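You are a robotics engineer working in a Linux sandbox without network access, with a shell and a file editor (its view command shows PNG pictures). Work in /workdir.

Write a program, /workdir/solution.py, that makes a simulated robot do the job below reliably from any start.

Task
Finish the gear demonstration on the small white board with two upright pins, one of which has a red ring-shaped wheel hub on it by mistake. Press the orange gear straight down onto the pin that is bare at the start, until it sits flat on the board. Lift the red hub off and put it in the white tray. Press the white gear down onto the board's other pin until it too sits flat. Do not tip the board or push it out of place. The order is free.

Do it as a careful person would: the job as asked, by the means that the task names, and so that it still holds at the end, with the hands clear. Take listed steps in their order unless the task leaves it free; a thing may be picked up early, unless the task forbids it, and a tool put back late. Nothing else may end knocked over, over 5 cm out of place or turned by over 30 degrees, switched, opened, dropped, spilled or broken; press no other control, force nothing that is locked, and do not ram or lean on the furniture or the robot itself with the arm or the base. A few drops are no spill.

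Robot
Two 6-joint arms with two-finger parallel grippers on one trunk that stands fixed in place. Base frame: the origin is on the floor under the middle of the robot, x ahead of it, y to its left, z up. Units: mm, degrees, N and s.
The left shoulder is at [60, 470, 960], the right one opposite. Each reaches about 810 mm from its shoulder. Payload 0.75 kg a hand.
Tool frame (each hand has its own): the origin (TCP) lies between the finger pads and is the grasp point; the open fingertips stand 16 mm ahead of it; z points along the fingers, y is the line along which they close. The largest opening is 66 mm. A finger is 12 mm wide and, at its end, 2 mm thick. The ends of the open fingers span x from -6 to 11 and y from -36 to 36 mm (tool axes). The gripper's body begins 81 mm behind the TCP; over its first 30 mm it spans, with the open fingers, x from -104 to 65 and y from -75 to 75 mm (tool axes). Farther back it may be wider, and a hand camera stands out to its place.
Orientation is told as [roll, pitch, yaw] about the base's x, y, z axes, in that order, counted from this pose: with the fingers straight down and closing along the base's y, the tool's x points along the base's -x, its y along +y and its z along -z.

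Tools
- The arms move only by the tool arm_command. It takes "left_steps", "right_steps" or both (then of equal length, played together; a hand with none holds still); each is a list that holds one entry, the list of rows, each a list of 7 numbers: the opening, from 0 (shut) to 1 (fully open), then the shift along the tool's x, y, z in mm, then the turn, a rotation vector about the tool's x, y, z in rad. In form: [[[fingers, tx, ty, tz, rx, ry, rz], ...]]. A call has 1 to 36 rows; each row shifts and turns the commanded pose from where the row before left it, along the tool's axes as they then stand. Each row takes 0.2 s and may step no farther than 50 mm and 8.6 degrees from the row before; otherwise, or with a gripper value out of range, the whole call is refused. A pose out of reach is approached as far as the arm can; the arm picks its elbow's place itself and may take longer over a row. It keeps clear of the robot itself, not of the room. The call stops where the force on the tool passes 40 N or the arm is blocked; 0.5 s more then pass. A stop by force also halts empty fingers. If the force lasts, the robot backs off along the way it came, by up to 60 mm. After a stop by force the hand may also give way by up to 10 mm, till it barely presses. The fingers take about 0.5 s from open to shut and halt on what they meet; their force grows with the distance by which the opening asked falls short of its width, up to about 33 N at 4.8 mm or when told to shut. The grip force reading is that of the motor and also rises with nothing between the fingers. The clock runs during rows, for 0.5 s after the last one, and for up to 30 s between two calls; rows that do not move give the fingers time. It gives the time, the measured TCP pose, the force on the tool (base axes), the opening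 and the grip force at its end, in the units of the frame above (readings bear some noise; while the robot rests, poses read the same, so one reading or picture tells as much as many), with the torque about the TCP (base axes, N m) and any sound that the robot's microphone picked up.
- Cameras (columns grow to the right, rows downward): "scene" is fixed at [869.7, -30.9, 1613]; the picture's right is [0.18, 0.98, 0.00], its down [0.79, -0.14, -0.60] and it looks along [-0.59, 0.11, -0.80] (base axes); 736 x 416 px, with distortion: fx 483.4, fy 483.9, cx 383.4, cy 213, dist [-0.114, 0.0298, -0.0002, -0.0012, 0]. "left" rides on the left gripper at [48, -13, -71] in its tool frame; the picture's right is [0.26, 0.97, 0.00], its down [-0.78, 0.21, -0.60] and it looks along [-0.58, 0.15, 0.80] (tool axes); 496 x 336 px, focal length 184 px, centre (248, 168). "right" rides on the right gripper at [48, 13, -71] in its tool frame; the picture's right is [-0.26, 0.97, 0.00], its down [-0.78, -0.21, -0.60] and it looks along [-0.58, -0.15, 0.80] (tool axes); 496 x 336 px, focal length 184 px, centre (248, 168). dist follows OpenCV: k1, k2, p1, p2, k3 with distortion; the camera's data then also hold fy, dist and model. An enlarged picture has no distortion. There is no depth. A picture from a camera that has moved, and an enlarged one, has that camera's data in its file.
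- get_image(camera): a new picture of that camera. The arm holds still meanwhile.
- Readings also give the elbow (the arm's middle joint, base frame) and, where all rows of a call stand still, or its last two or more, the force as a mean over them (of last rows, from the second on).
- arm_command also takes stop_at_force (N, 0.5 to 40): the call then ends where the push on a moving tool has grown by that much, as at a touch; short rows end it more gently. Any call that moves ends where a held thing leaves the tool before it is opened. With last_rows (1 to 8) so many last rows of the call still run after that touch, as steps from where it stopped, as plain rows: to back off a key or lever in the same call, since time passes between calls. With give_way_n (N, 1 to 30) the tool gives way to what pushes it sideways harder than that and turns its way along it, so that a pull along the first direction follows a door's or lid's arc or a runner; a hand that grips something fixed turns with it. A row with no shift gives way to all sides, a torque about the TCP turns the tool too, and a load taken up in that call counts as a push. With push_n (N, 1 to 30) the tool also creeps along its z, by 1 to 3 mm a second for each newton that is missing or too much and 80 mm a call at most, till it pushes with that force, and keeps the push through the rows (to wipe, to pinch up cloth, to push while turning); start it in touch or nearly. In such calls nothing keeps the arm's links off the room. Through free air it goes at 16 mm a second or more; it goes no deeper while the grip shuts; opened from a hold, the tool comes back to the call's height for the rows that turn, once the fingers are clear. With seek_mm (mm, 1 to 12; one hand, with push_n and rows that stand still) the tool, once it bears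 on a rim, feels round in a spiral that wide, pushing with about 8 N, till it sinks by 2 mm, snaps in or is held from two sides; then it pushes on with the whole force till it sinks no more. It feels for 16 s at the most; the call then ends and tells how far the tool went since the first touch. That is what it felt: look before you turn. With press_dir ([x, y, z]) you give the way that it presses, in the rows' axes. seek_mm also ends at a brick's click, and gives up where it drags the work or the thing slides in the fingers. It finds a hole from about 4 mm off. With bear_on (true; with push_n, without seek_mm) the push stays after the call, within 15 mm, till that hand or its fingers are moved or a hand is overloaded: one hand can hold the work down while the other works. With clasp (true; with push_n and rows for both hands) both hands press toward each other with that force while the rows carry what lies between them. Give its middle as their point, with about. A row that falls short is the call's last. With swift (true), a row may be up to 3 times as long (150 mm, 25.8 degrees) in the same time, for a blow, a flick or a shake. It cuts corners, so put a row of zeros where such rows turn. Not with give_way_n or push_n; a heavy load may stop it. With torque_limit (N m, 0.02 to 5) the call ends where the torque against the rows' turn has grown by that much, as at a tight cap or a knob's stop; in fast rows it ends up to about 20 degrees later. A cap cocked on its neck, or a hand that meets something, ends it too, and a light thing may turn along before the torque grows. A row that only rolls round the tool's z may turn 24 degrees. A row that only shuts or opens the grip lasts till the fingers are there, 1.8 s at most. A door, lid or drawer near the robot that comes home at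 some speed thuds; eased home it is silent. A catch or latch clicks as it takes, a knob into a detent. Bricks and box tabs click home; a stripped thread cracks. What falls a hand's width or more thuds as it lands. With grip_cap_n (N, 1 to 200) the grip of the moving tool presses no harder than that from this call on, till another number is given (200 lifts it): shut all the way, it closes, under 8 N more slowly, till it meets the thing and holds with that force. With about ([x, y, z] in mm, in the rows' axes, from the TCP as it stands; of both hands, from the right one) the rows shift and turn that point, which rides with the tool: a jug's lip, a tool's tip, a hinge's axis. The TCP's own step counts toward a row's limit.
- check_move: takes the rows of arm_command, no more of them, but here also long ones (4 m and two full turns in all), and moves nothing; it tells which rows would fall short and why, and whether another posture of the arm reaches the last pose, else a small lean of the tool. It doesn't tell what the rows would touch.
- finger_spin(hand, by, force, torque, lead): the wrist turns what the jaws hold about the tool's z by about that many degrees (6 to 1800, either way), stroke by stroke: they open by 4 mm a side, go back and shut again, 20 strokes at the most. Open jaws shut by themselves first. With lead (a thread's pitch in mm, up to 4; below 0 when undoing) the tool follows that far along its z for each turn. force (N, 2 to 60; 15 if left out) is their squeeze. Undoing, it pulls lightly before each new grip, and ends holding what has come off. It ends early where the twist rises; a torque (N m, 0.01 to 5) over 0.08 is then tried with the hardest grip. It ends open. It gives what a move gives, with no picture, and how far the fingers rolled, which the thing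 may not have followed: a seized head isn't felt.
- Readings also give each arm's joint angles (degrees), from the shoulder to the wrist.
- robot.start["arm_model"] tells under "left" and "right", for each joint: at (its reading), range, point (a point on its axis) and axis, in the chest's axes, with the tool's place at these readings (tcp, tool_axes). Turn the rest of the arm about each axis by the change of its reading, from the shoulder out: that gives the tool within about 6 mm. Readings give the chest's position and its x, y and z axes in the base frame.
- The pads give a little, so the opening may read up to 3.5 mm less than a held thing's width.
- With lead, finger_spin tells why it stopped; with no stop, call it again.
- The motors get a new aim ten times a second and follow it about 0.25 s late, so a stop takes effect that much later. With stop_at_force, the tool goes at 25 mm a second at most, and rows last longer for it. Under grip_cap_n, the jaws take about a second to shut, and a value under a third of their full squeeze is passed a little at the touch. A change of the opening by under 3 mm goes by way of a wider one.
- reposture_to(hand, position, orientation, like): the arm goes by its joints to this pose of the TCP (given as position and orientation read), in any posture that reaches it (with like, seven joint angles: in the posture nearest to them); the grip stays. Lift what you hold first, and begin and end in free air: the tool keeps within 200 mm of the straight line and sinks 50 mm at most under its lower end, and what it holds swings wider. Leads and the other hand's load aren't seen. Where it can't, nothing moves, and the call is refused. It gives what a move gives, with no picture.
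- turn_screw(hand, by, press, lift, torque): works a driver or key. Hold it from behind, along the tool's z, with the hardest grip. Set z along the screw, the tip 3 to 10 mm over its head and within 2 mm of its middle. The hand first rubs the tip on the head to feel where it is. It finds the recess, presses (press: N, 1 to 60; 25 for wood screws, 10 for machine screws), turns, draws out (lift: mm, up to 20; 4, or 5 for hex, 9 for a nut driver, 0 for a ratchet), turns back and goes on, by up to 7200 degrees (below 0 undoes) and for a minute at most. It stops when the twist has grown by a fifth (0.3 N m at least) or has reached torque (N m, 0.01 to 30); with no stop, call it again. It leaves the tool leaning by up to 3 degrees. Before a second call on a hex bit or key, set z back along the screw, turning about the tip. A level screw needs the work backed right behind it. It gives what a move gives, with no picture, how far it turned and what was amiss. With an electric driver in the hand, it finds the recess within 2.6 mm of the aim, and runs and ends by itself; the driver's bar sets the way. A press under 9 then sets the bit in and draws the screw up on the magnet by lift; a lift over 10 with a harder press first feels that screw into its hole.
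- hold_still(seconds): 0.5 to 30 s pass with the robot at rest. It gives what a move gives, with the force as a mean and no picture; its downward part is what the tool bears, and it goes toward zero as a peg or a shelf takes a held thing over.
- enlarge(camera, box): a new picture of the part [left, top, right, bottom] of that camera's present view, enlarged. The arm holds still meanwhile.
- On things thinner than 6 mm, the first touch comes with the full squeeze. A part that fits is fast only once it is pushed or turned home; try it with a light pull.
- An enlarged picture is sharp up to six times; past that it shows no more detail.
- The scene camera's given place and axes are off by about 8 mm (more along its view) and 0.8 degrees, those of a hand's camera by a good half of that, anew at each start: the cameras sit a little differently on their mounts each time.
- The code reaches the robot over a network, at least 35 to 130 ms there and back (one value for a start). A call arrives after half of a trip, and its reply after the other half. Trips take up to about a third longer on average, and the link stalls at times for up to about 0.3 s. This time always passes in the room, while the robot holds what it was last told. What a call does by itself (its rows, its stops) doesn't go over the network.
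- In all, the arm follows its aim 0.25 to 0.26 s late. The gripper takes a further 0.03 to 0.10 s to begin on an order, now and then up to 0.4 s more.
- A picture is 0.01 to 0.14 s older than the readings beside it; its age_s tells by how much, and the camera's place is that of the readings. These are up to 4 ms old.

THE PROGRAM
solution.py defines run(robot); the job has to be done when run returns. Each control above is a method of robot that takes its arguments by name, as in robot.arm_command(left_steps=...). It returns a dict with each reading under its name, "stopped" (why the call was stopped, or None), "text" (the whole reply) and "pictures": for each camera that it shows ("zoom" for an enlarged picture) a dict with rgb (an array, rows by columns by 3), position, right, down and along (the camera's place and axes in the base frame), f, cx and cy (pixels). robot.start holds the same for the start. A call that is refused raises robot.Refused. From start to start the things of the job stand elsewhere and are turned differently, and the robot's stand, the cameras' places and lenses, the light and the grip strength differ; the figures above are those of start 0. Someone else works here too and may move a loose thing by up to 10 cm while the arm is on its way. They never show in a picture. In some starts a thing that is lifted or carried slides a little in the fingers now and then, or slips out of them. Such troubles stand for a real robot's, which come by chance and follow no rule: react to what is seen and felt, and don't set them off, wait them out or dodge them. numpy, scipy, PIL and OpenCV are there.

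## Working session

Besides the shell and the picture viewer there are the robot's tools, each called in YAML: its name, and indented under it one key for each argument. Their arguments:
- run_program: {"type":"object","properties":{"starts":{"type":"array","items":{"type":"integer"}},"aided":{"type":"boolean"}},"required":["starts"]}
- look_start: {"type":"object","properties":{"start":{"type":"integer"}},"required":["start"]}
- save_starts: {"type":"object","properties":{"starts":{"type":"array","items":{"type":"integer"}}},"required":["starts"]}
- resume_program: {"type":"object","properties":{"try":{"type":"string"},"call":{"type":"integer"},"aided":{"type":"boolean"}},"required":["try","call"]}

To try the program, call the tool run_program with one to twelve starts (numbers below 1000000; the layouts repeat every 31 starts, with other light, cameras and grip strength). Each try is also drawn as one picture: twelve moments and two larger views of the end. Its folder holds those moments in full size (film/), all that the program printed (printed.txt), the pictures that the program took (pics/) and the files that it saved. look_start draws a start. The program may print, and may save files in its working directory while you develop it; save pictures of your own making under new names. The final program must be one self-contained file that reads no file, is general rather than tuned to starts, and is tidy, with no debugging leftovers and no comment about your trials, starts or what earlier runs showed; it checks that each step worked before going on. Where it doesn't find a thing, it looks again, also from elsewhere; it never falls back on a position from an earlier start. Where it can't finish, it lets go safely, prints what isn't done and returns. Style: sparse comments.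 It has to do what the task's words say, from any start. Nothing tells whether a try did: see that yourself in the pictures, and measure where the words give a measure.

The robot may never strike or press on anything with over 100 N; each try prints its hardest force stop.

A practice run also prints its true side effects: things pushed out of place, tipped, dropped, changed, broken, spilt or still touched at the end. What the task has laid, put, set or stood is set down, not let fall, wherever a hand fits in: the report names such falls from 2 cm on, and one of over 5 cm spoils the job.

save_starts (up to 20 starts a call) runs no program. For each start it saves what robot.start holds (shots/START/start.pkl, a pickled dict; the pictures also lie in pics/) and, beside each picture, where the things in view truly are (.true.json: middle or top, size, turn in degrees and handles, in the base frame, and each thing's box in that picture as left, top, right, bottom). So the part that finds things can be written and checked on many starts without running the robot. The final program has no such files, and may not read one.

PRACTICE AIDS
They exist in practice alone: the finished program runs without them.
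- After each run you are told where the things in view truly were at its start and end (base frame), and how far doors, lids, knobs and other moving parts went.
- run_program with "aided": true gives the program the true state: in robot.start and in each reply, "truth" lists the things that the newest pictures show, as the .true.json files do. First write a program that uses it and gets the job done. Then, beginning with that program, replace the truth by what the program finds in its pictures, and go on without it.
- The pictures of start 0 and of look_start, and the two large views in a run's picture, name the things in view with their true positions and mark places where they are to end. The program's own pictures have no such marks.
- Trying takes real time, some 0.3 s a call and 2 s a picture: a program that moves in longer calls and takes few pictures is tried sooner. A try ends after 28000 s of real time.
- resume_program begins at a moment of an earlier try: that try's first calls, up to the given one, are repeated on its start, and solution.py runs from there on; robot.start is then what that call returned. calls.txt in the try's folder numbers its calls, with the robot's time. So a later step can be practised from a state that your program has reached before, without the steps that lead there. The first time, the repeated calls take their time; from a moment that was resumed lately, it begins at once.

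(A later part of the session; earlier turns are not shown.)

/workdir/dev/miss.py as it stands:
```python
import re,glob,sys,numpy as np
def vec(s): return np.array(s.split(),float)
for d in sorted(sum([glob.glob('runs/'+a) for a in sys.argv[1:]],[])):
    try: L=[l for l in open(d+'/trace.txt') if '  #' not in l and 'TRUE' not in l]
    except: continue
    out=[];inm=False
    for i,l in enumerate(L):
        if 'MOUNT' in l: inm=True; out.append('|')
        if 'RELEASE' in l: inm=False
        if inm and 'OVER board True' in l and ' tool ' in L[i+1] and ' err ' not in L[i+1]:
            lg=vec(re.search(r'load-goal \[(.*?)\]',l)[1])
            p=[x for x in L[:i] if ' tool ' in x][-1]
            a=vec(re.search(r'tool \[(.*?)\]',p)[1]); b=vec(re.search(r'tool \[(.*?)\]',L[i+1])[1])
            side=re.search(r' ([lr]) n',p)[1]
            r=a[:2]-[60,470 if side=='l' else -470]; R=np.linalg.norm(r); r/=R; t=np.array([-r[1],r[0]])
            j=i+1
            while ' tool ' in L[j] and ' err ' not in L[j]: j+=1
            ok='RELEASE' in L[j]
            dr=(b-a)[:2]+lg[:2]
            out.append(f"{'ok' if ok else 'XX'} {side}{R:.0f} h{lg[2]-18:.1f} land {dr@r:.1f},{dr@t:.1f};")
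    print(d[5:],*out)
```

run_program:
  starts: [317,215,311,319,308,113,104,35]
  aided: true

```text
start 317: the program ran to its end; ended at 169 s after 109 calls; force stops 0; side effects: none; picture: runs/035_start317/film.png
truly, at the start (base frame, mm): bored gear middle [416.0, -40.0, 904.0], turned 36.0 degrees; first gear pin top [450.0, 67.0, 908.0], turned -90.0 degrees; wheel hub middle [508.0, 63.0, 913.0], turned 0.0 degrees; white sorting tray top [470.0, -173.0, 903.0], turned 0.0 degrees; bored gear middle [369.0, 232.0, 904.0], turned -25.0 degrees; second gear pin top [508.0, 67.0, 908.0], turned -90.0 degrees; gear board middle [480.0, 67.0, 913.0], turned 0.0 degrees; sorting tray middle [470.0, -173.0, 911.0], turned 0.0 degrees; second island drawer middle [436.0, 301.0, 784.0], slid to 0.0 (shut 0.0, open 312.0); third island drawer middle [436.0, -283.0, 784.0], slid to 0.0 (shut 0.0, open 312.0); glue stick middle [590.0, 400.0, 948.0], turned 0.0 degrees; printed cube middle [650.0, 17.0, 914.0], turned 25.0 degrees
truly, at the end (base frame, mm): bored gear middle [450.0, 68.0, 912.0], turned 47.0 degrees; first gear pin top [449.0, 67.0, 908.0], turned -90.0 degrees; wheel hub middle [470.0, -174.0, 908.0], turned -28.0 degrees; white sorting tray top [470.0, -173.0, 903.0], turned 0.0 degrees; bored gear middle [507.0, 67.0, 912.0], turned -29.0 degrees; second gear pin top [507.0, 67.0, 908.0], turned -90.0 degrees; glue stick middle [590.0, 400.0, 948.0], turned 0.0 degrees; sorting tray middle [470.0, -173.0, 911.0], turned 0.0 degrees; second island drawer middle [436.0, 301.0, 784.0], slid to 0.0 (shut 0.0, open 312.0); third island drawer middle [436.0, -283.0, 784.0], slid to 0.0 (shut 0.0, open 312.0); white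 printer model dial middle [615.0, -525.0, 940.0], turned to -0.0 degrees (shut 0.0, open 60.0); hex driver middle [690.0, 420.0, 910.0], turned 80.0 degrees; gear board middle [479.0, 67.0, 913.0], turned 0.0 degrees
truly, parts that move: second island drawer slides from 0 (shut) to 312 (open) mm: 0 at the start, 0 to 0 on the way, 0 at the end; third island drawer slides from 0 (shut) to 312 (open) mm: 0 at the start, 0 to 0 on the way, 0 at the end; second pull-out board slides from 0 (shut) to 300 (open) mm: 0 at the start, 0 to 0 on the way, 0 at the end; wheel hub rib slides from 0 (shut) to 2 (open) mm: -0 at the start, -0 to -0 on the way, -0 at the end; third pull-out board slides from 0 (shut) to 300 (open) mm: 0 at the start, 0 to 0 on the way, 0 at the end; white printer model dial turns from 0 (shut) to 60 (open) degrees: -0 at the start, -0 to -0 on the way, -0 at the end
Done: both gears sit on their pins and the hub is in the tray.

start 215: the program ran to its end; ended at 188 s after 131 calls; force stops 0; side effects: none; picture: runs/035_start215/film.png
truly, at the start (base frame, mm): bored gear middle [469.0, 0.0, 904.0], turned -29.0 degrees; first gear pin top [495.0, 120.0, 908.0], turned -90.0 degrees; wheel hub middle [553.0, 116.0, 913.0], turned 0.0 degrees; white sorting tray top [515.0, -120.0, 903.0], turned 0.0 degrees; bored gear middle [533.0, 208.0, 904.0], turned -69.0 degrees; second gear pin top [553.0, 120.0, 908.0], turned -90.0 degrees; gear board middle [525.0, 120.0, 913.0], turned 0.0 degrees; sorting tray middle [515.0, -120.0, 911.0], turned 0.0 degrees; second island drawer middle [436.0, 301.0, 784.0], slid to 0.0 (shut 0.0, open 312.0); glue stick middle [590.0, 400.0, 948.0], turned 0.0 degrees; third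 island drawer middle [436.0, -283.0, 784.0], slid to 0.0 (shut 0.0, open 312.0); printed cube middle [695.0, 70.0, 914.0], turned 25.0 degrees
truly, at the end (base frame, mm): bored gear middle [493.0, 118.0, 912.0], turned -21.0 degrees; first gear pin top [493.0, 119.0, 908.0], turned -91.0 degrees; wheel hub middle [517.0, -119.0, 908.0], turned -23.0 degrees; white sorting tray top [515.0, -120.0, 903.0], turned 0.0 degrees; bored gear middle [551.0, 118.0, 912.0], turned -75.0 degrees; second gear pin top [551.0, 119.0, 908.0], turned -91.0 degrees; glue stick middle [590.0, 400.0, 948.0], turned 0.0 degrees; third island drawer middle [436.0, -283.0, 784.0], slid to 0.0 (shut 0.0, open 312.0); white printer model dial middle [615.0, -525.0, 940.0], turned to -0.0 degrees (shut 0.0, open 60.0); gear board middle [523.0, 119.0, 913.0], turned -1.0 degrees; sorting tray middle [515.0, -120.0, 911.0], turned 0.0 degrees; hex driver middle [690.0, 420.0, 910.0], turned 80.0 degrees
truly, parts that move: second island drawer slides from 0 (shut) to 312 (open) mm: 0 at the start, 0 to 0 on the way, 0 at the end; third island drawer slides from 0 (shut) to 312 (open) mm: 0 at the start, 0 to 0 on the way, 0 at the end; second pull-out board slides from 0 (shut) to 300 (open) mm: 0 at the start, 0 to 0 on the way, 0 at the end; white printer model dial turns from 0 (shut) to 60 (open) degrees: -0 at the start, -0 to -0 on the way, -0 at the end; wheel hub rib slides from 0 (shut) to 2 (open) mm: -0 at the start, -0 to -0 on the way, -0 at the end; third pull-out board slides from 0 (shut) to 300 (open) mm: 0 at the start, 0 to 0 on the way, 0 at the end
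Done: both gears sit on their pins and the hub is in the tray.

start 311: the program ran to its end; ended at 201 s after 117 calls; force stops 0; side effects: none; picture: runs/035_start311/film.png
truly, at the start (base frame, mm): bored gear middle [379.0, -4.0, 904.0], turned -139.0 degrees; first gear pin top [485.0, 70.0, 908.0], turned -90.0 degrees; wheel hub middle [543.0, 66.0, 913.0], turned 0.0 degrees; white sorting tray top [505.0, -170.0, 903.0], turned 0.0 degrees; bored gear middle [457.0, 235.0, 904.0], turned -24.0 degrees; second gear pin top [543.0, 70.0, 908.0], turned -90.0 degrees; sorting tray middle [505.0, -170.0, 911.0], turned 0.0 degrees; gear board middle [515.0, 70.0, 913.0], turned 0.0 degrees; second island drawer middle [436.0, 251.0, 784.0], slid to 0.0 (shut 0.0, open 312.0); third island drawer middle [436.0, -333.0, 784.0], slid to 0.0 (shut 0.0, open 312.0); glue stick middle [590.0, 350.0, 948.0], turned 0.0 degrees
truly, at the end (base frame, mm): bored gear middle [483.0, 70.0, 912.0], turned -128.0 degrees; first gear pin top [484.0, 69.0, 908.0], turned -91.0 degrees; wheel hub middle [481.0, -161.0, 908.0], turned -74.0 degrees; white sorting tray top [505.0, -170.0, 903.0], turned 0.0 degrees; bored gear middle [542.0, 68.0, 912.0], turned -34.0 degrees; second gear pin top [542.0, 69.0, 908.0], turned -91.0 degrees; glue stick middle [590.0, 350.0, 948.0], turned 0.0 degrees; third island drawer middle [436.0, -333.0, 784.0], slid to 0.0 (shut 0.0, open 312.0); sorting tray middle [505.0, -170.0, 911.0], turned 0.0 degrees; second island drawer middle [436.0, 251.0, 784.0], slid to 0.0 (shut 0.0, open 312.0); hex driver middle [690.0, 370.0, 910.0], turned 80.0 degrees; gear board middle [514.0, 69.0, 913.0], turned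 -1.0 degrees; third pull-out board middle [478.0, -333.0, 681.0], slid to 0.0 (shut 0.0, open 300.0)
truly, parts that move: second island drawer slides from 0 (shut) to 312 (open) mm: 0 at the start, 0 to 0 on the way, 0 at the end; third island drawer slides from 0 (shut) to 312 (open) mm: 0 at the start, 0 to 0 on the way, 0 at the end; white printer model dial turns from 0 (shut) to 60 (open) degrees: -0 at the start, -0 to -0 on the way, -0 at the end; third pull-out board slides from 0 (shut) to 300 (open) mm: 0 at the start, 0 to 0 on the way, 0 at the end; second pull-out board slides from 0 (shut) to 300 (open) mm: 0 at the start, 0 to 0 on the way, 0 at the end; wheel hub rib slides from 0 (shut) to 2 (open) mm: -0 at the start, -0 to -0 on the way, -0 at the end
Done: both gears sit on their pins and the hub is in the tray.

start 319: the program ran to its end; ended at 228 s after 144 calls; force stops 0; side effects: none; picture: runs/035_start319/film.png
truly, at the start (base frame, mm): bored gear middle [391.0, 66.0, 904.0], turned 146.0 degrees; first gear pin top [516.0, 170.0, 908.0], turned -90.0 degrees; wheel hub middle [574.0, 166.0, 913.0], turned 0.0 degrees; white sorting tray top [536.0, -70.0, 903.0], turned 0.0 degrees; bored gear middle [552.0, 259.0, 904.0], turned -112.0 degrees; second gear pin top [574.0, 170.0, 908.0], turned -90.0 degrees; gear board middle [546.0, 170.0, 913.0], turned 0.0 degrees; glue stick middle [590.0, 450.0, 948.0], turned 0.0 degrees; sorting tray middle [536.0, -70.0, 911.0], turned 0.0 degrees; second island drawer middle [436.0, 351.0, 784.0], slid to 0.0 (shut 0.0, open 312.0); hex driver middle [690.0, 470.0, 910.0], turned 80.0 degrees; third island drawer middle [436.0, -233.0, 784.0], slid to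 0.0 (shut 0.0, open 312.0); printed cube middle [716.0, 120.0, 914.0], turned 25.0 degrees; second pull-out board middle [478.0, 351.0, 681.0], slid to 0.0 (shut 0.0, open 300.0); test dowel middle [790.0, 450.0, 985.0], turned 0.0 degrees
truly, at the end (base frame, mm): bored gear middle [515.0, 169.0, 912.0], turned 164.0 degrees; first gear pin top [516.0, 169.0, 908.0], turned -91.0 degrees; wheel hub middle [536.0, -70.0, 908.0], turned -36.0 degrees; white sorting tray top [536.0, -70.0, 903.0], turned 0.0 degrees; bored gear middle [573.0, 168.0, 912.0], turned -58.0 degrees; second gear pin top [574.0, 169.0, 908.0], turned -91.0 degrees; glue stick middle [590.0, 450.0, 948.0], turned 0.0 degrees; white printer model dial middle [615.0, -475.0, 940.0], turned to -0.0 degrees (shut 0.0, open 60.0); third island drawer middle [436.0, -233.0, 784.0], slid to 0.0 (shut 0.0, open 312.0); gear board middle [546.0, 169.0, 913.0], turned -1.0 degrees; hex driver middle [690.0, 470.0, 910.0], turned 80.0 degrees; white printer bed carriage middle [673.0, -625.0, 1021.0], slid to -0.0 (shut -50.0, open 30.0); white printer build plate middle [673.0, -625.0, 1057.0], turned -90.0 degrees; white printer gantry middle [658.0, -625.0, 1232.0], slid to -0.0 (shut -100.0, open 10.0); sorting tray middle [536.0, -70.0, 911.0], turned 0.0 degrees
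truly, parts that move: second island drawer slides from 0 (shut) to 312 (open) mm: 0 at the start, 0 to 0 on the way, 0 at the end; third island drawer slides from 0 (shut) to 312 (open) mm: 0 at the start, 0 to 0 on the way, 0 at the end; second pull-out board slides from 0 (shut) to 300 (open) mm: 0 at the start, 0 to 0 on the way, 0 at the end; white printer model dial turns from 0 (shut) to 60 (open) degrees: -0 at the start, -0 to -0 on the way, -0 at the end; white printer bed carriage slides from -50 (shut) to 30 (open) mm: -0 at the start, -0 to -0 on the way, -0 at the end; white printer gantry slides from -100 (shut) to 10 (open) mm: -0 at the start, -0 to -0 on the way, -0 at the end; wheel hub rib slides from 0 (shut) to 2 (open) mm: -0 at the start, -0 to -0 on the way, -0 at the end; third pull-out board slides from 0 (shut) to 300 (open) mm: 0 at the start, 0 to 0 on the way, 0 at the end
Done: both gears sit on their pins and the hub is in the tray.

start 308: the program ran to its end; ended at 164 s after 109 calls; force stops 0; side effects: none; picture: runs/035_start308/film.png
truly, at the start (base frame, mm): bored gear middle [469.0, 0.0, 904.0], turned -29.0 degrees; first gear pin top [495.0, 120.0, 908.0], turned -90.0 degrees; wheel hub middle [553.0, 116.0, 913.0], turned 0.0 degrees; white sorting tray top [515.0, -120.0, 903.0], turned 0.0 degrees; bored gear middle [533.0, 208.0, 904.0], turned -69.0 degrees; second gear pin top [553.0, 120.0, 908.0], turned -90.0 degrees; gear board middle [525.0, 120.0, 913.0], turned 0.0 degrees; sorting tray middle [515.0, -120.0, 911.0], turned 0.0 degrees; glue stick middle [590.0, 400.0, 948.0], turned 0.0 degrees; second island drawer middle [436.0, 301.0, 784.0], slid to 0.0 (shut 0.0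, open 312.0); third island drawer middle [436.0, -283.0, 784.0], slid to 0.0 (shut 0.0, open 312.0); hex driver middle [690.0, 420.0, 910.0], turned 80.0 degrees; printed cube middle [695.0, 70.0, 914.0], turned 25.0 degrees; second pull-out board middle [478.0, 301.0, 681.0], slid to 0.0 (shut 0.0, open 300.0)
truly, at the end (base frame, mm): bored gear middle [496.0, 118.0, 912.0], turned -41.0 degrees; first gear pin top [495.0, 119.0, 908.0], turned -91.0 degrees; wheel hub middle [514.0, -120.0, 908.0], turned -26.0 degrees; white sorting tray top [515.0, -120.0, 903.0], turned 0.0 degrees; bored gear middle [553.0, 118.0, 912.0], turned -77.0 degrees; second gear pin top [553.0, 118.0, 908.0], turned -91.0 degrees; glue stick middle [590.0, 400.0, 948.0], turned 0.0 degrees; third island drawer middle [436.0, -283.0, 784.0], slid to 0.0 (shut 0.0, open 312.0); wheel hub rib middle [525.0, -125.0, 910.0], slid to -0.0 (shut 0.0, open 2.0); sorting tray middle [515.0, -120.0, 911.0], turned 0.0 degrees; gear board middle [525.0, 118.0, 913.0], turned -1.0 degrees; hex driver middle [690.0, 420.0, 910.0], turned 80.0 degrees
truly, parts that move: second island drawer slides from 0 (shut) to 312 (open) mm: 0 at the start, 0 to 0 on the way, 0 at the end; third island drawer slides from 0 (shut) to 312 (open) mm: 0 at the start, 0 to 0 on the way, 0 at the end; second pull-out board slides from 0 (shut) to 300 (open) mm: 0 at the start, 0 to 0 on the way, 0 at the end; white printer model dial turns from 0 (shut) to 60 (open) degrees: -0 at the start, -0 to -0 on the way, -0 at the end; wheel hub rib slides from 0 (shut) to 2 (open) mm: -0 at the start, -0 to -0 on the way, -0 at the end; third pull-out board slides from 0 (shut) to 300 (open) mm: 0 at the start,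 0 to 0 on the way, 0 at the end
Done: both gears sit on their pins and the hub is in the tray.

start 113: the program ran to its end; ended at 130 s after 83 calls; force stops 0; side effects: none; picture: runs/035_start113/film.png
truly, at the start (base frame, mm): bored gear middle [409.0, -43.0, 904.0], turned -103.0 degrees; first gear pin top [392.0, 70.0, 908.0], turned -90.0 degrees; wheel hub middle [450.0, 66.0, 913.0], turned 0.0 degrees; white sorting tray top [412.0, -170.0, 903.0], turned 0.0 degrees; bored gear middle [405.0, 216.0, 904.0], turned 152.0 degrees; second gear pin top [450.0, 70.0, 908.0], turned -90.0 degrees; gear board middle [422.0, 70.0, 913.0], turned 0.0 degrees; sorting tray middle [412.0, -170.0, 911.0], turned 0.0 degrees; printed cube middle [592.0, 20.0, 914.0], turned 25.0 degrees; second island drawer middle [486.0, 251.0, 784.0], slid to 0.0 (shut 0.0, open 312.0); printed cube middle [662.0, -70.0, 914.0], turned 50.0 degrees; third island drawer middle [486.0, -333.0, 784.0], slid to 0.0 (shut 0.0, open 312.0)
truly, at the end (base frame, mm): bored gear middle [392.0, 72.0, 912.0], turned -118.0 degrees; first gear pin top [392.0, 71.0, 908.0], turned -90.0 degrees; wheel hub middle [424.0, -168.0, 908.0], turned 8.0 degrees; white sorting tray top [412.0, -170.0, 903.0], turned 0.0 degrees; bored gear middle [449.0, 70.0, 912.0], turned 158.0 degrees; second gear pin top [450.0, 70.0, 908.0], turned -90.0 degrees; sorting tray middle [412.0, -170.0, 911.0], turned 0.0 degrees; glue stick middle [640.0, 350.0, 948.0], turned 0.0 degrees; third island drawer middle [486.0, -333.0, 784.0], slid to 0.0 (shut 0.0, open 312.0); second island drawer middle [486.0, 251.0, 784.0], slid to 0.0 (shut 0.0, open 312.0); gear board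 middle [422.0, 71.0, 913.0], turned 0.0 degrees; white printer model dial middle [665.0, -575.0, 940.0], turned to -0.0 degrees (shut 0.0, open 60.0); memory stick middle [682.0, -230.0, 905.0], turned 30.0 degrees
truly, parts that move: second island drawer slides from 0 (shut) to 312 (open) mm: 0 at the start, 0 to 0 on the way, 0 at the end; third island drawer slides from 0 (shut) to 312 (open) mm: 0 at the start, 0 to 0 on the way, 0 at the end; second pull-out board slides from 0 (shut) to 300 (open) mm: 0 at the start, 0 to 0 on the way, 0 at the end; wheel hub rib slides from 0 (shut) to 2 (open) mm: -0 at the start, -0 to -0 on the way, -0 at the end; third pull-out board slides from 0 (shut) to 300 (open) mm: 0 at the start, 0 to 0 on the way, 0 at the end; white printer model dial turns from 0 (shut) to 60 (open) degrees: -0 at the start, -0 to -0 on the way, -0 at the end
Done: both gears sit on their pins and the hub is in the tray.

start 104: the program ran to its end; ended at 143 s after 95 calls; force stops 0; side effects: none; picture: runs/035_start104/film.png
truly, at the start (base frame, mm): bored gear middle [397.0, -66.0, 904.0], turned 161.0 degrees; first gear pin top [452.0, 70.0, 908.0], turned -90.0 degrees; wheel hub middle [510.0, 66.0, 913.0], turned 0.0 degrees; white sorting tray top [472.0, -170.0, 903.0], turned 0.0 degrees; bored gear middle [444.0, 179.0, 904.0], turned -99.0 degrees; second gear pin top [510.0, 70.0, 908.0], turned -90.0 degrees; sorting tray middle [472.0, -170.0, 911.0], turned 0.0 degrees; gear board middle [482.0, 70.0, 913.0], turned 0.0 degrees; second island drawer middle [536.0, 251.0, 784.0], slid to 0.0 (shut 0.0, open 312.0); printed cube middle [652.0, 20.0, 914.0], turned 25.0 degrees
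truly, at the end (base frame, mm): bored gear middle [452.0, 68.0, 912.0], turned 177.0 degrees; first gear pin top [452.0, 69.0, 908.0], turned -90.0 degrees; wheel hub middle [469.0, -170.0, 908.0], turned -25.0 degrees; white sorting tray top [472.0, -170.0, 903.0], turned 0.0 degrees; bored gear middle [509.0, 69.0, 912.0], turned -91.0 degrees; second gear pin top [510.0, 69.0, 908.0], turned -90.0 degrees; sorting tray middle [472.0, -170.0, 911.0], turned 0.0 degrees; third island drawer middle [536.0, -333.0, 784.0], slid to 0.0 (shut 0.0, open 312.0); glue stick middle [690.0, 350.0, 948.0], turned 0.0 degrees; second island drawer middle [536.0, 251.0, 784.0], slid to 0.0 (shut 0.0, open 312.0); gear board middle [482.0, 69.0, 913.0], turned 0.0 degrees
truly, parts that move: second island drawer slides from 0 (shut) to 312 (open) mm: 0 at the start, 0 to 0 on the way, 0 at the end; third island drawer slides from 0 (shut) to 312 (open) mm: 0 at the start, 0 to 0 on the way, 0 at the end; second pull-out board slides from 0 (shut) to 300 (open) mm: 0 at the start, 0 to 0 on the way, 0 at the end; wheel hub rib slides from 0 (shut) to 2 (open) mm: -0 at the start, -0 to -0 on the way, -0 at the end; third pull-out board slides from 0 (shut) to 300 (open) mm: 0 at the start, 0 to 0 on the way, 0 at the end
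Done: both gears sit on their pins and the hub is in the tray.

start 35: the program ran to its end; ended at 191 s after 126 calls; force stops 0; side effects: none; picture: runs/035_start35/film.png
truly, at the start (base frame, mm): bored gear middle [504.0, 6.0, 904.0], turned 53.0 degrees; first gear pin top [531.0, 120.0, 908.0], turned -90.0 degrees; wheel hub middle [589.0, 116.0, 913.0], turned 0.0 degrees; white sorting tray top [551.0, -120.0, 903.0], turned 0.0 degrees; bored gear middle [453.0, 255.0, 904.0], turned -49.0 degrees; second gear pin top [589.0, 120.0, 908.0], turned -90.0 degrees; gear board middle [561.0, 120.0, 913.0], turned 0.0 degrees; sorting tray middle [551.0, -120.0, 911.0], turned 0.0 degrees; second island drawer middle [486.0, 301.0, 784.0], slid to 0.0 (shut 0.0, open 312.0); glue stick middle [640.0, 400.0, 948.0], turned 0.0 degrees; third island drawer middle [486.0, -283.0, 784.0], slid to 0.0 (shut 0.0, open 312.0)
truly, at the end (base frame, mm): bored gear middle [532.0, 118.0, 912.0], turned 64.0 degrees; first gear pin top [531.0, 119.0, 908.0], turned -90.0 degrees; wheel hub middle [557.0, -118.0, 908.0], turned -40.0 degrees; white sorting tray top [551.0, -120.0, 903.0], turned 0.0 degrees; bored gear middle [588.0, 118.0, 912.0], turned -46.0 degrees; second gear pin top [589.0, 118.0, 908.0], turned -90.0 degrees; glue stick middle [640.0, 400.0, 948.0], turned 0.0 degrees; second island drawer middle [486.0, 301.0, 784.0], slid to 0.0 (shut 0.0, open 312.0); third island drawer middle [486.0, -283.0, 784.0], slid to 0.0 (shut 0.0, open 312.0); white printer model dial middle [665.0, -525.0, 940.0], turned to -0.0 degrees (shut 0.0, open 60.0); sorting tray middle [551.0, -120.0, 911.0], turned 0.0 degrees;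 gear board middle [561.0, 118.0, 913.0], turned 0.0 degrees
truly, parts that move: second island drawer slides from 0 (shut) to 312 (open) mm: 0 at the start, 0 to 0 on the way, 0 at the end; third island drawer slides from 0 (shut) to 312 (open) mm: 0 at the start, 0 to 0 on the way, 0 at the end; white printer model dial turns from 0 (shut) to 60 (open) degrees: -0 at the start, -0 to -0 on the way, -0 at the end; second pull-out board slides from 0 (shut) to 300 (open) mm: 0 at the start, 0 to 0 on the way, 0 at the end; wheel hub rib slides from 0 (shut) to 2 (open) mm: -0 at the start, -0 to -0 on the way, -0 at the end; third pull-out board slides from 0 (shut) to 300 (open) mm: 0 at the start, 0 to 0 on the way, 0 at the end
Done: both gears sit on their pins and the hub is in the tray.
```

```bash
cd /workdir && python dev/rep.py '035*'; python dev/miss.py '035*'; grep -h PRESSED runs/035*/trace.txt; awk '/MOUNT/{n++} n==2' runs/035_start317/trace.txt | grep -v TRUE | cut -c1-190 | head -60
```

```text
== 035_start35  190.5  pics 47
   (561,120,0,0)@0.0 [L orange 30] MOUN(561,119,0,0)@35.0 MOUNT@27.0:2looks [L hub 25] PICK(562,119,0,0)@50.7 spot@74.2hub [L hub 35] [R hub 30] spot@130.3tray [L white 30] MOUN(561,119,0,0)@178.6 MOUNT@161.8:4looks RELE(561,118,0,0)@180.6
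   low #17h0.11 cpu 11
== 035_start104  143.0  pics 36
   (482,70,0,0)@0.0 [L orange 30] MOUN(482,69,0,0)@35.5 MOUNT@23.4:3looks [L hub 30] [R hub 10] spot@90.3tray [L white 20] MOUNT@121.6:2looks
   low  cpu 9
== 035_start113  129.8  pics 38
   (422,70,0,0)@0.0 [R orange 25] MOUNT@24.7:3looks RELE(422,71,0,0)@40.5 [R hub 35] spot@64.6tray [L white 10] MOUNT@94.8:4looks
   low #28w0.68 #31w0.72 #34w0.68 cpu 14
== 035_start215  188.2  pics 59
   (525,120,0,0)@0.0 [L orange 25] MOUNT@25.4:9looks [L hub 25] PICK(525,119,-1,0)@76.9 spot@97.8hub [R hub 45] [R hub 30] spot@132.8tray [L white 25] MOUN(523,119,-1,0)@176.3 MOUNT@161.3:4looks
   low #59w0.69 cpu 16
== 035_start308  163.8  pics 45
   (525,120,0,0)@0.0 [L orange 25] 16.9 !! FAIL in pick the orange is not where it was LET_GO@16.9 spot@23.8orange [L orange 35] MOUNT@42.0:3looks [L hub 20] PICK(525,119,0,0)@70.1 PICK(525,118,-1,0)@71.9 [R hub 30] spot@108.9tray [L white 25] MOUNT@136.4:4looks
   low #4o0.11 #5o0.05 cpu 17
== 035_start311  200.5  pics 57
   (515,70,0,0)@0.0 [L orange 15] MOUNT@24.6:3looks [L hub 25] [R hub 10] 88.2 !! TEXT elbow: [198.1, -360.4, 1210.6] | right joints allow a turn about the tool's z of: [170.0, -180.0] | chest p 91.5 !! FAIL in put_in_tray the right arm was stopped: stopped in row 10 (right hand): the held thing left the tool; the LET_GO@91.5 [L white 30] MOUNT@115.4:3looks [L white 30] PICK(514,69,-1,0)@164.3 MOUNT@166.0:4looks
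   low #10o0.73 #25w0.68 #26w0.75 #33w0.72 #37w0.55 #40w0.53 #41w0.70 #50w0.64 #57w0.54 cpu 40
== 035_start317  168.7  pics 49
   (480,67,0,0)@0.0 [L orange 25] MOUNT@34.2:4looks [L hub 25] [R hub 10] spot@106.1tray [L white 25] MOUN(479,67,0,0)@157.5 MOUNT@136.6:5looks
   low  cpu 18
== 035_start319  227.6  pics 71
   (546,170,0,0)@0.0 [L orange 10] MOUNT@26.1:6looks [L hub 20] [R hub 30] spot@106.2tray [L white 20] 142.2 !! FAIL in thread a place is out of reach 142.2 !! FAIL in mount a place is out of reach MOUNT@139.4:1looks LET_GO@142.2 [L white 25] OVERFALSE@185.2 MOUN(546,169,-1,0)@213.7 MOUNT@173.3:8looks
   low #9o0.73 #39b0.72 #47b0.54 #50b0.58 #53b0.45 #54b0.71 #57b0.63 #60b0.69 #63b0.69 #69b0.70 cpu 33
035_start104 | XX l551 h1.6 land -0.4,0.2; | XX l598 h4.4 land -0.5,-0.3;
035_start113 | XX r633 h3.9 land -0.3,0.6; | XX l560 h1.8 land 0.3,-1.1; XX l560 h1.5 land -1.9,-0.0;
035_start215 | XX l556 h5.4 land -0.6,-0.4; | XX l602 h3.7 land 0.5,-1.0;
035_start308 | XX l554 h2.8 land -0.3,0.5; | XX l603 h2.8 land 0.1,-0.0;
035_start311 | XX l583 h4.6 land 0.0,-1.3; | XX l623 h2.7 land -1.1,-0.5; | XX l624 h1.3 land -0.2,0.2;
035_start317 | XX l560 h3.3 land -0.7,-0.5; | XX l603 h1.2 land -0.3,-0.2;
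035_start319 | XX l545 h1.4 land -0.7,0.2; | | XX l590 h3.7 land -0.1,-0.6;
035_start35 | XX l581 h5.1 land -1.3,-0.1; | XX l630 h3.4 land -0.4,0.0;
  37.5   PRESSED True [ 0.71 -0.69 -0.26]
 133.1   PRESSED True [-0.03  0.51 -0.41]
  40.5   PRESSED True [ 0.41  1.49 -0.31]
 119.5   PRESSED True [-0.42 -0.15 -0.08]
  58.2   PRESSED True [ 0.26 -0.51 -0.5 ]
 178.3   PRESSED True [-1.07 -0.41 -0.56]
  55.7   PRESSED True [ 0.54 -0.8  -0.84]
 154.4   PRESSED True [-0.26 -0.35 -0.61]
  40.9   PRESSED True [ 0.01 -0.24  0.43]
 133.1   PRESSED True [-0.56  0.37 -0.15]
 188.2   PRESSED True [ 0.26 -0.38 -0.49]
  51.6   PRESSED True [ 0.44 -0.45 -0.79]
 159.7   PRESSED True [-1.02  0.4   0.04]
  54.7   PRESSED True [ 0.59 -0.66  0.59]
 215.7   PRESSED True [ 0.24 -0.38 -0.18]
  37.2   PRESSED True [ 0.44 -0.99  0.15]
 180.6   PRESSED True [-0.71  0.26 -0.23]
 136.6 MOUNT left
 136.6 THREAD left -20.931563781844552
 139.9      l n12 tool [509.   71.  960.9] cmd-read [ 1.4 -5.3 12.8] F [-17.2  16.6  -4.2] w 47.7 move err [ 1.42  2.45 -0.07] [ 0.1 -0.   0.3]
 139.9   #33 white q 0.90 s 0.22 [511.57  69.1  938.89] yaw -15.9 tilt 0.03 d [-0.  0. -0.] 0.1s
 139.9   #34 orange q 0.95 s 0.26 [450.7   58.59 907.7 ] yaw 12.5 tilt 0.31 d [-2.1 -4.6 -0.3] 0.3s
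 139.9   #35 board q 0.98 s 0.22 [480.08  59.47 900.31] yaw 2.5 tilt 0.30 d [-0.3 -1.4  0.3] 0.4s
 139.9   OVER board True load-goal [ 3.75  8.34 30.6 ] tilt 0.50 held [ 6.36  0.39 21.29] rise 0.1 [1.06 0.49 0.85]
 143.4      l n10 tool [504.3  62.6 950.7] cmd-read [ 0.9 -3.6 10.1] F [ 1.4 -0.5  7. ] w 47.7 settle err [-1.14 -0.27 -3.29] [0.2 0.1 0.3]
 143.4   #36 white q 0.90 s 0.21 [506.83  60.87 928.5 ] yaw -18.1 tilt 0.29 d [ 0. -0.  0.] 0.1s
 143.4   #37 orange q 0.90 s 0.15 [450.31  58.41 907.32] yaw 12.4 tilt 0.36 d [ 0.1  0.6 -0.7] 0.1s
 143.4   #38 board q 0.92 s 0.13 [479.82  59.84 900.4 ] yaw 2.7 tilt 0.36 d [-0.4 -0.2  0.4] 0.5s
 143.4   OVER board True load-goal [-1.    0.08 20.7 ] tilt 0.31 held [ 6.33  0.39 21.28] rise 0.3 [1.11 0.54 0.83]
 147.0      l n10 tool [505.6  62.7 949.2] cmd-read [ 0.4 -3.2 11.2] F [-2.1  2.2  2.4] w 47.7 settle err [ 0.36 -0.45 -1.96] [0.  0.  0.1]
 147.0   #39 white q 0.92 s 0.22 [507.81  60.59 927.52] yaw -18.2 tilt 0.09 d [-0.  0.  0.] 0.1s
 147.0   #40 orange q 0.92 s 0.15 [449.81  58.29 908.03] yaw 12.5 tilt 0.28 d [-0.1  0.2  0. ] 0.1s
 147.0   #41 board q 1.00 s 0.13 [479.34  59.57 900.23] yaw 2.7 tilt 0.32 d [-0.4 -0.3  0.2] 0.4s
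 147.0   OVER board True load-goal [ 0.4  -0.07 19.2 ] tilt 0.11 held [ 6.38  0.39 21.23] rise -0.0 [1.14 0.52 0.81]
 150.5      l n10 tool [505.4  64.2 951.3] cmd-read [ 0.3 -4.4  9.9] F [ 1.8 -0.6  5.4] w 47.7 settle err [0.51 1.06 0.14] [ 0.  -0.1  0.1]
 150.5   #42 white q 0.89 s 0.23 [507.86  62.17 929.48] yaw -18.2 tilt 0.19 d [ 0. -0. -0.] 0.0s
 150.5   #43 orange q 0.88 s 0.16 [450.18  58.39 907.79] yaw 12.4 tilt 0.37 d [ 0.7  0.5 -0.2] 0.1s
 150.5   #44 board q 1.00 s 0.14 [479.79  59.74 900.26] yaw 2.7 tilt 0.35 d [-0.3 -0.3  0.3] 0.5s
 150.5   OVER board True load-goal [ 0.16  1.44 21.4 ] tilt 0.18 held [ 6.39  0.39 21.27] rise -0.1 [1.14 0.55 0.81]
 154.1      l n10 tool [504.9  62.8 948.9] cmd-read [ 0.7 -3.4 12.1] F [ 3.  -2.5  6.6] w 47.7 settle err [-0.04 -0.34 -2.27] [-0.1  0.1  0.1]
 154.1   #45 white q 0.92 s 0.22 [507.36  60.9  927.09] yaw -18.2 tilt 0.16 d [ 0. -0.  0.] 0.1s
 154.1   #46 orange q 0.88 s 0.15 [450.01  58.47 907.7 ] yaw 12.4 tilt 0.27 d [ 0.2  0.4 -0.3] 0.1s
 154.1   #47 board q 0.92 s 0.13 [479.61  59.74 900.26] yaw 2.7 tilt 0.32 d [-0.4 -0.3  0.3] 0.5s
 154.1   OVER board True load-goal [-0.23  0.12 19.17] tilt 0.14 held [ 6.36  0.4  21.26] rise -0.0 [1.14 0.47 0.81]
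 156.3      l n4 tool [504.8  62.7 945.5] cmd-read [ 1.1 -2.7  9.5] F [ 3.6 -2.1  6.7] w 47.7
 157.5      l n3 tool [505.1  62.2 943.5] cmd-read [ 0.8 -2.2  8.5] F [ 3.  -2.   6.3] w 47.7
 159.7      l n8 tool [503.8  63.1 930. ] cmd-read [ 1.9 -2.7  6.9] F [-3.1  3.8  7. ] w 47.7
 159.7   PRESSED True [-1.02  0.4   0.04]
 159.7 RELEASE left
 160.4      l n1 tool [503.7  62.9 930. ] cmd-read [ 2.3 -3.4 17.5] F [-3.7  3.6  0.4] w 47.7
 162.0      l n4 tool [503.5  63.3 930. ] cmd-read [ 2.5 -3.8 17.5] F [-11.8  12.2  -3. ] w 56.8
 163.6      l n5 tool [504.2  61.9 955.4] cmd-read [ 1.4 -2.3 41. ] F [ 3.8 -5.1 -7.1] w 56.8 move err [ 0.7 -1.4  3.4] [-0.1 -0.  -0.3]
 163.6 CHECK left white
 165.2      l n5 tool [ 445.4   93.7 1032.8] cmd-read [-2.3 -0.8 32.3] F [-1.   1.8 -9.3] w 65.9 move err [0.09 0.65 2.44] [-0.4 -0.3 -0. ]
 165.2   #48 board q 0.82 s 0.10 [484.24  66.04 898.25] yaw 4.2 tilt 1.48 d [ 4.6  6.6 -1.8] 0.6s
 165.2   #49 white q 0.92 s 0.43 [508.43  67.19 908.72] yaw -17.0 tilt 0.86 d [0.3 0.5 0.7] 0.1s
 165.2   in_place white True [-0.68  0.92  0.72] yaw -21.2 tilt 0.86
 165.2 REVIEW
 168.7      l n10 tool [ 322.3  400.2 1087. ] cmd-read [-4.  2. 11.] F [11.9 -4.6  5. ] w 65.9 move err [ 1.7  -0.02 -3.01] [0.5 0.3 0. ]
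```

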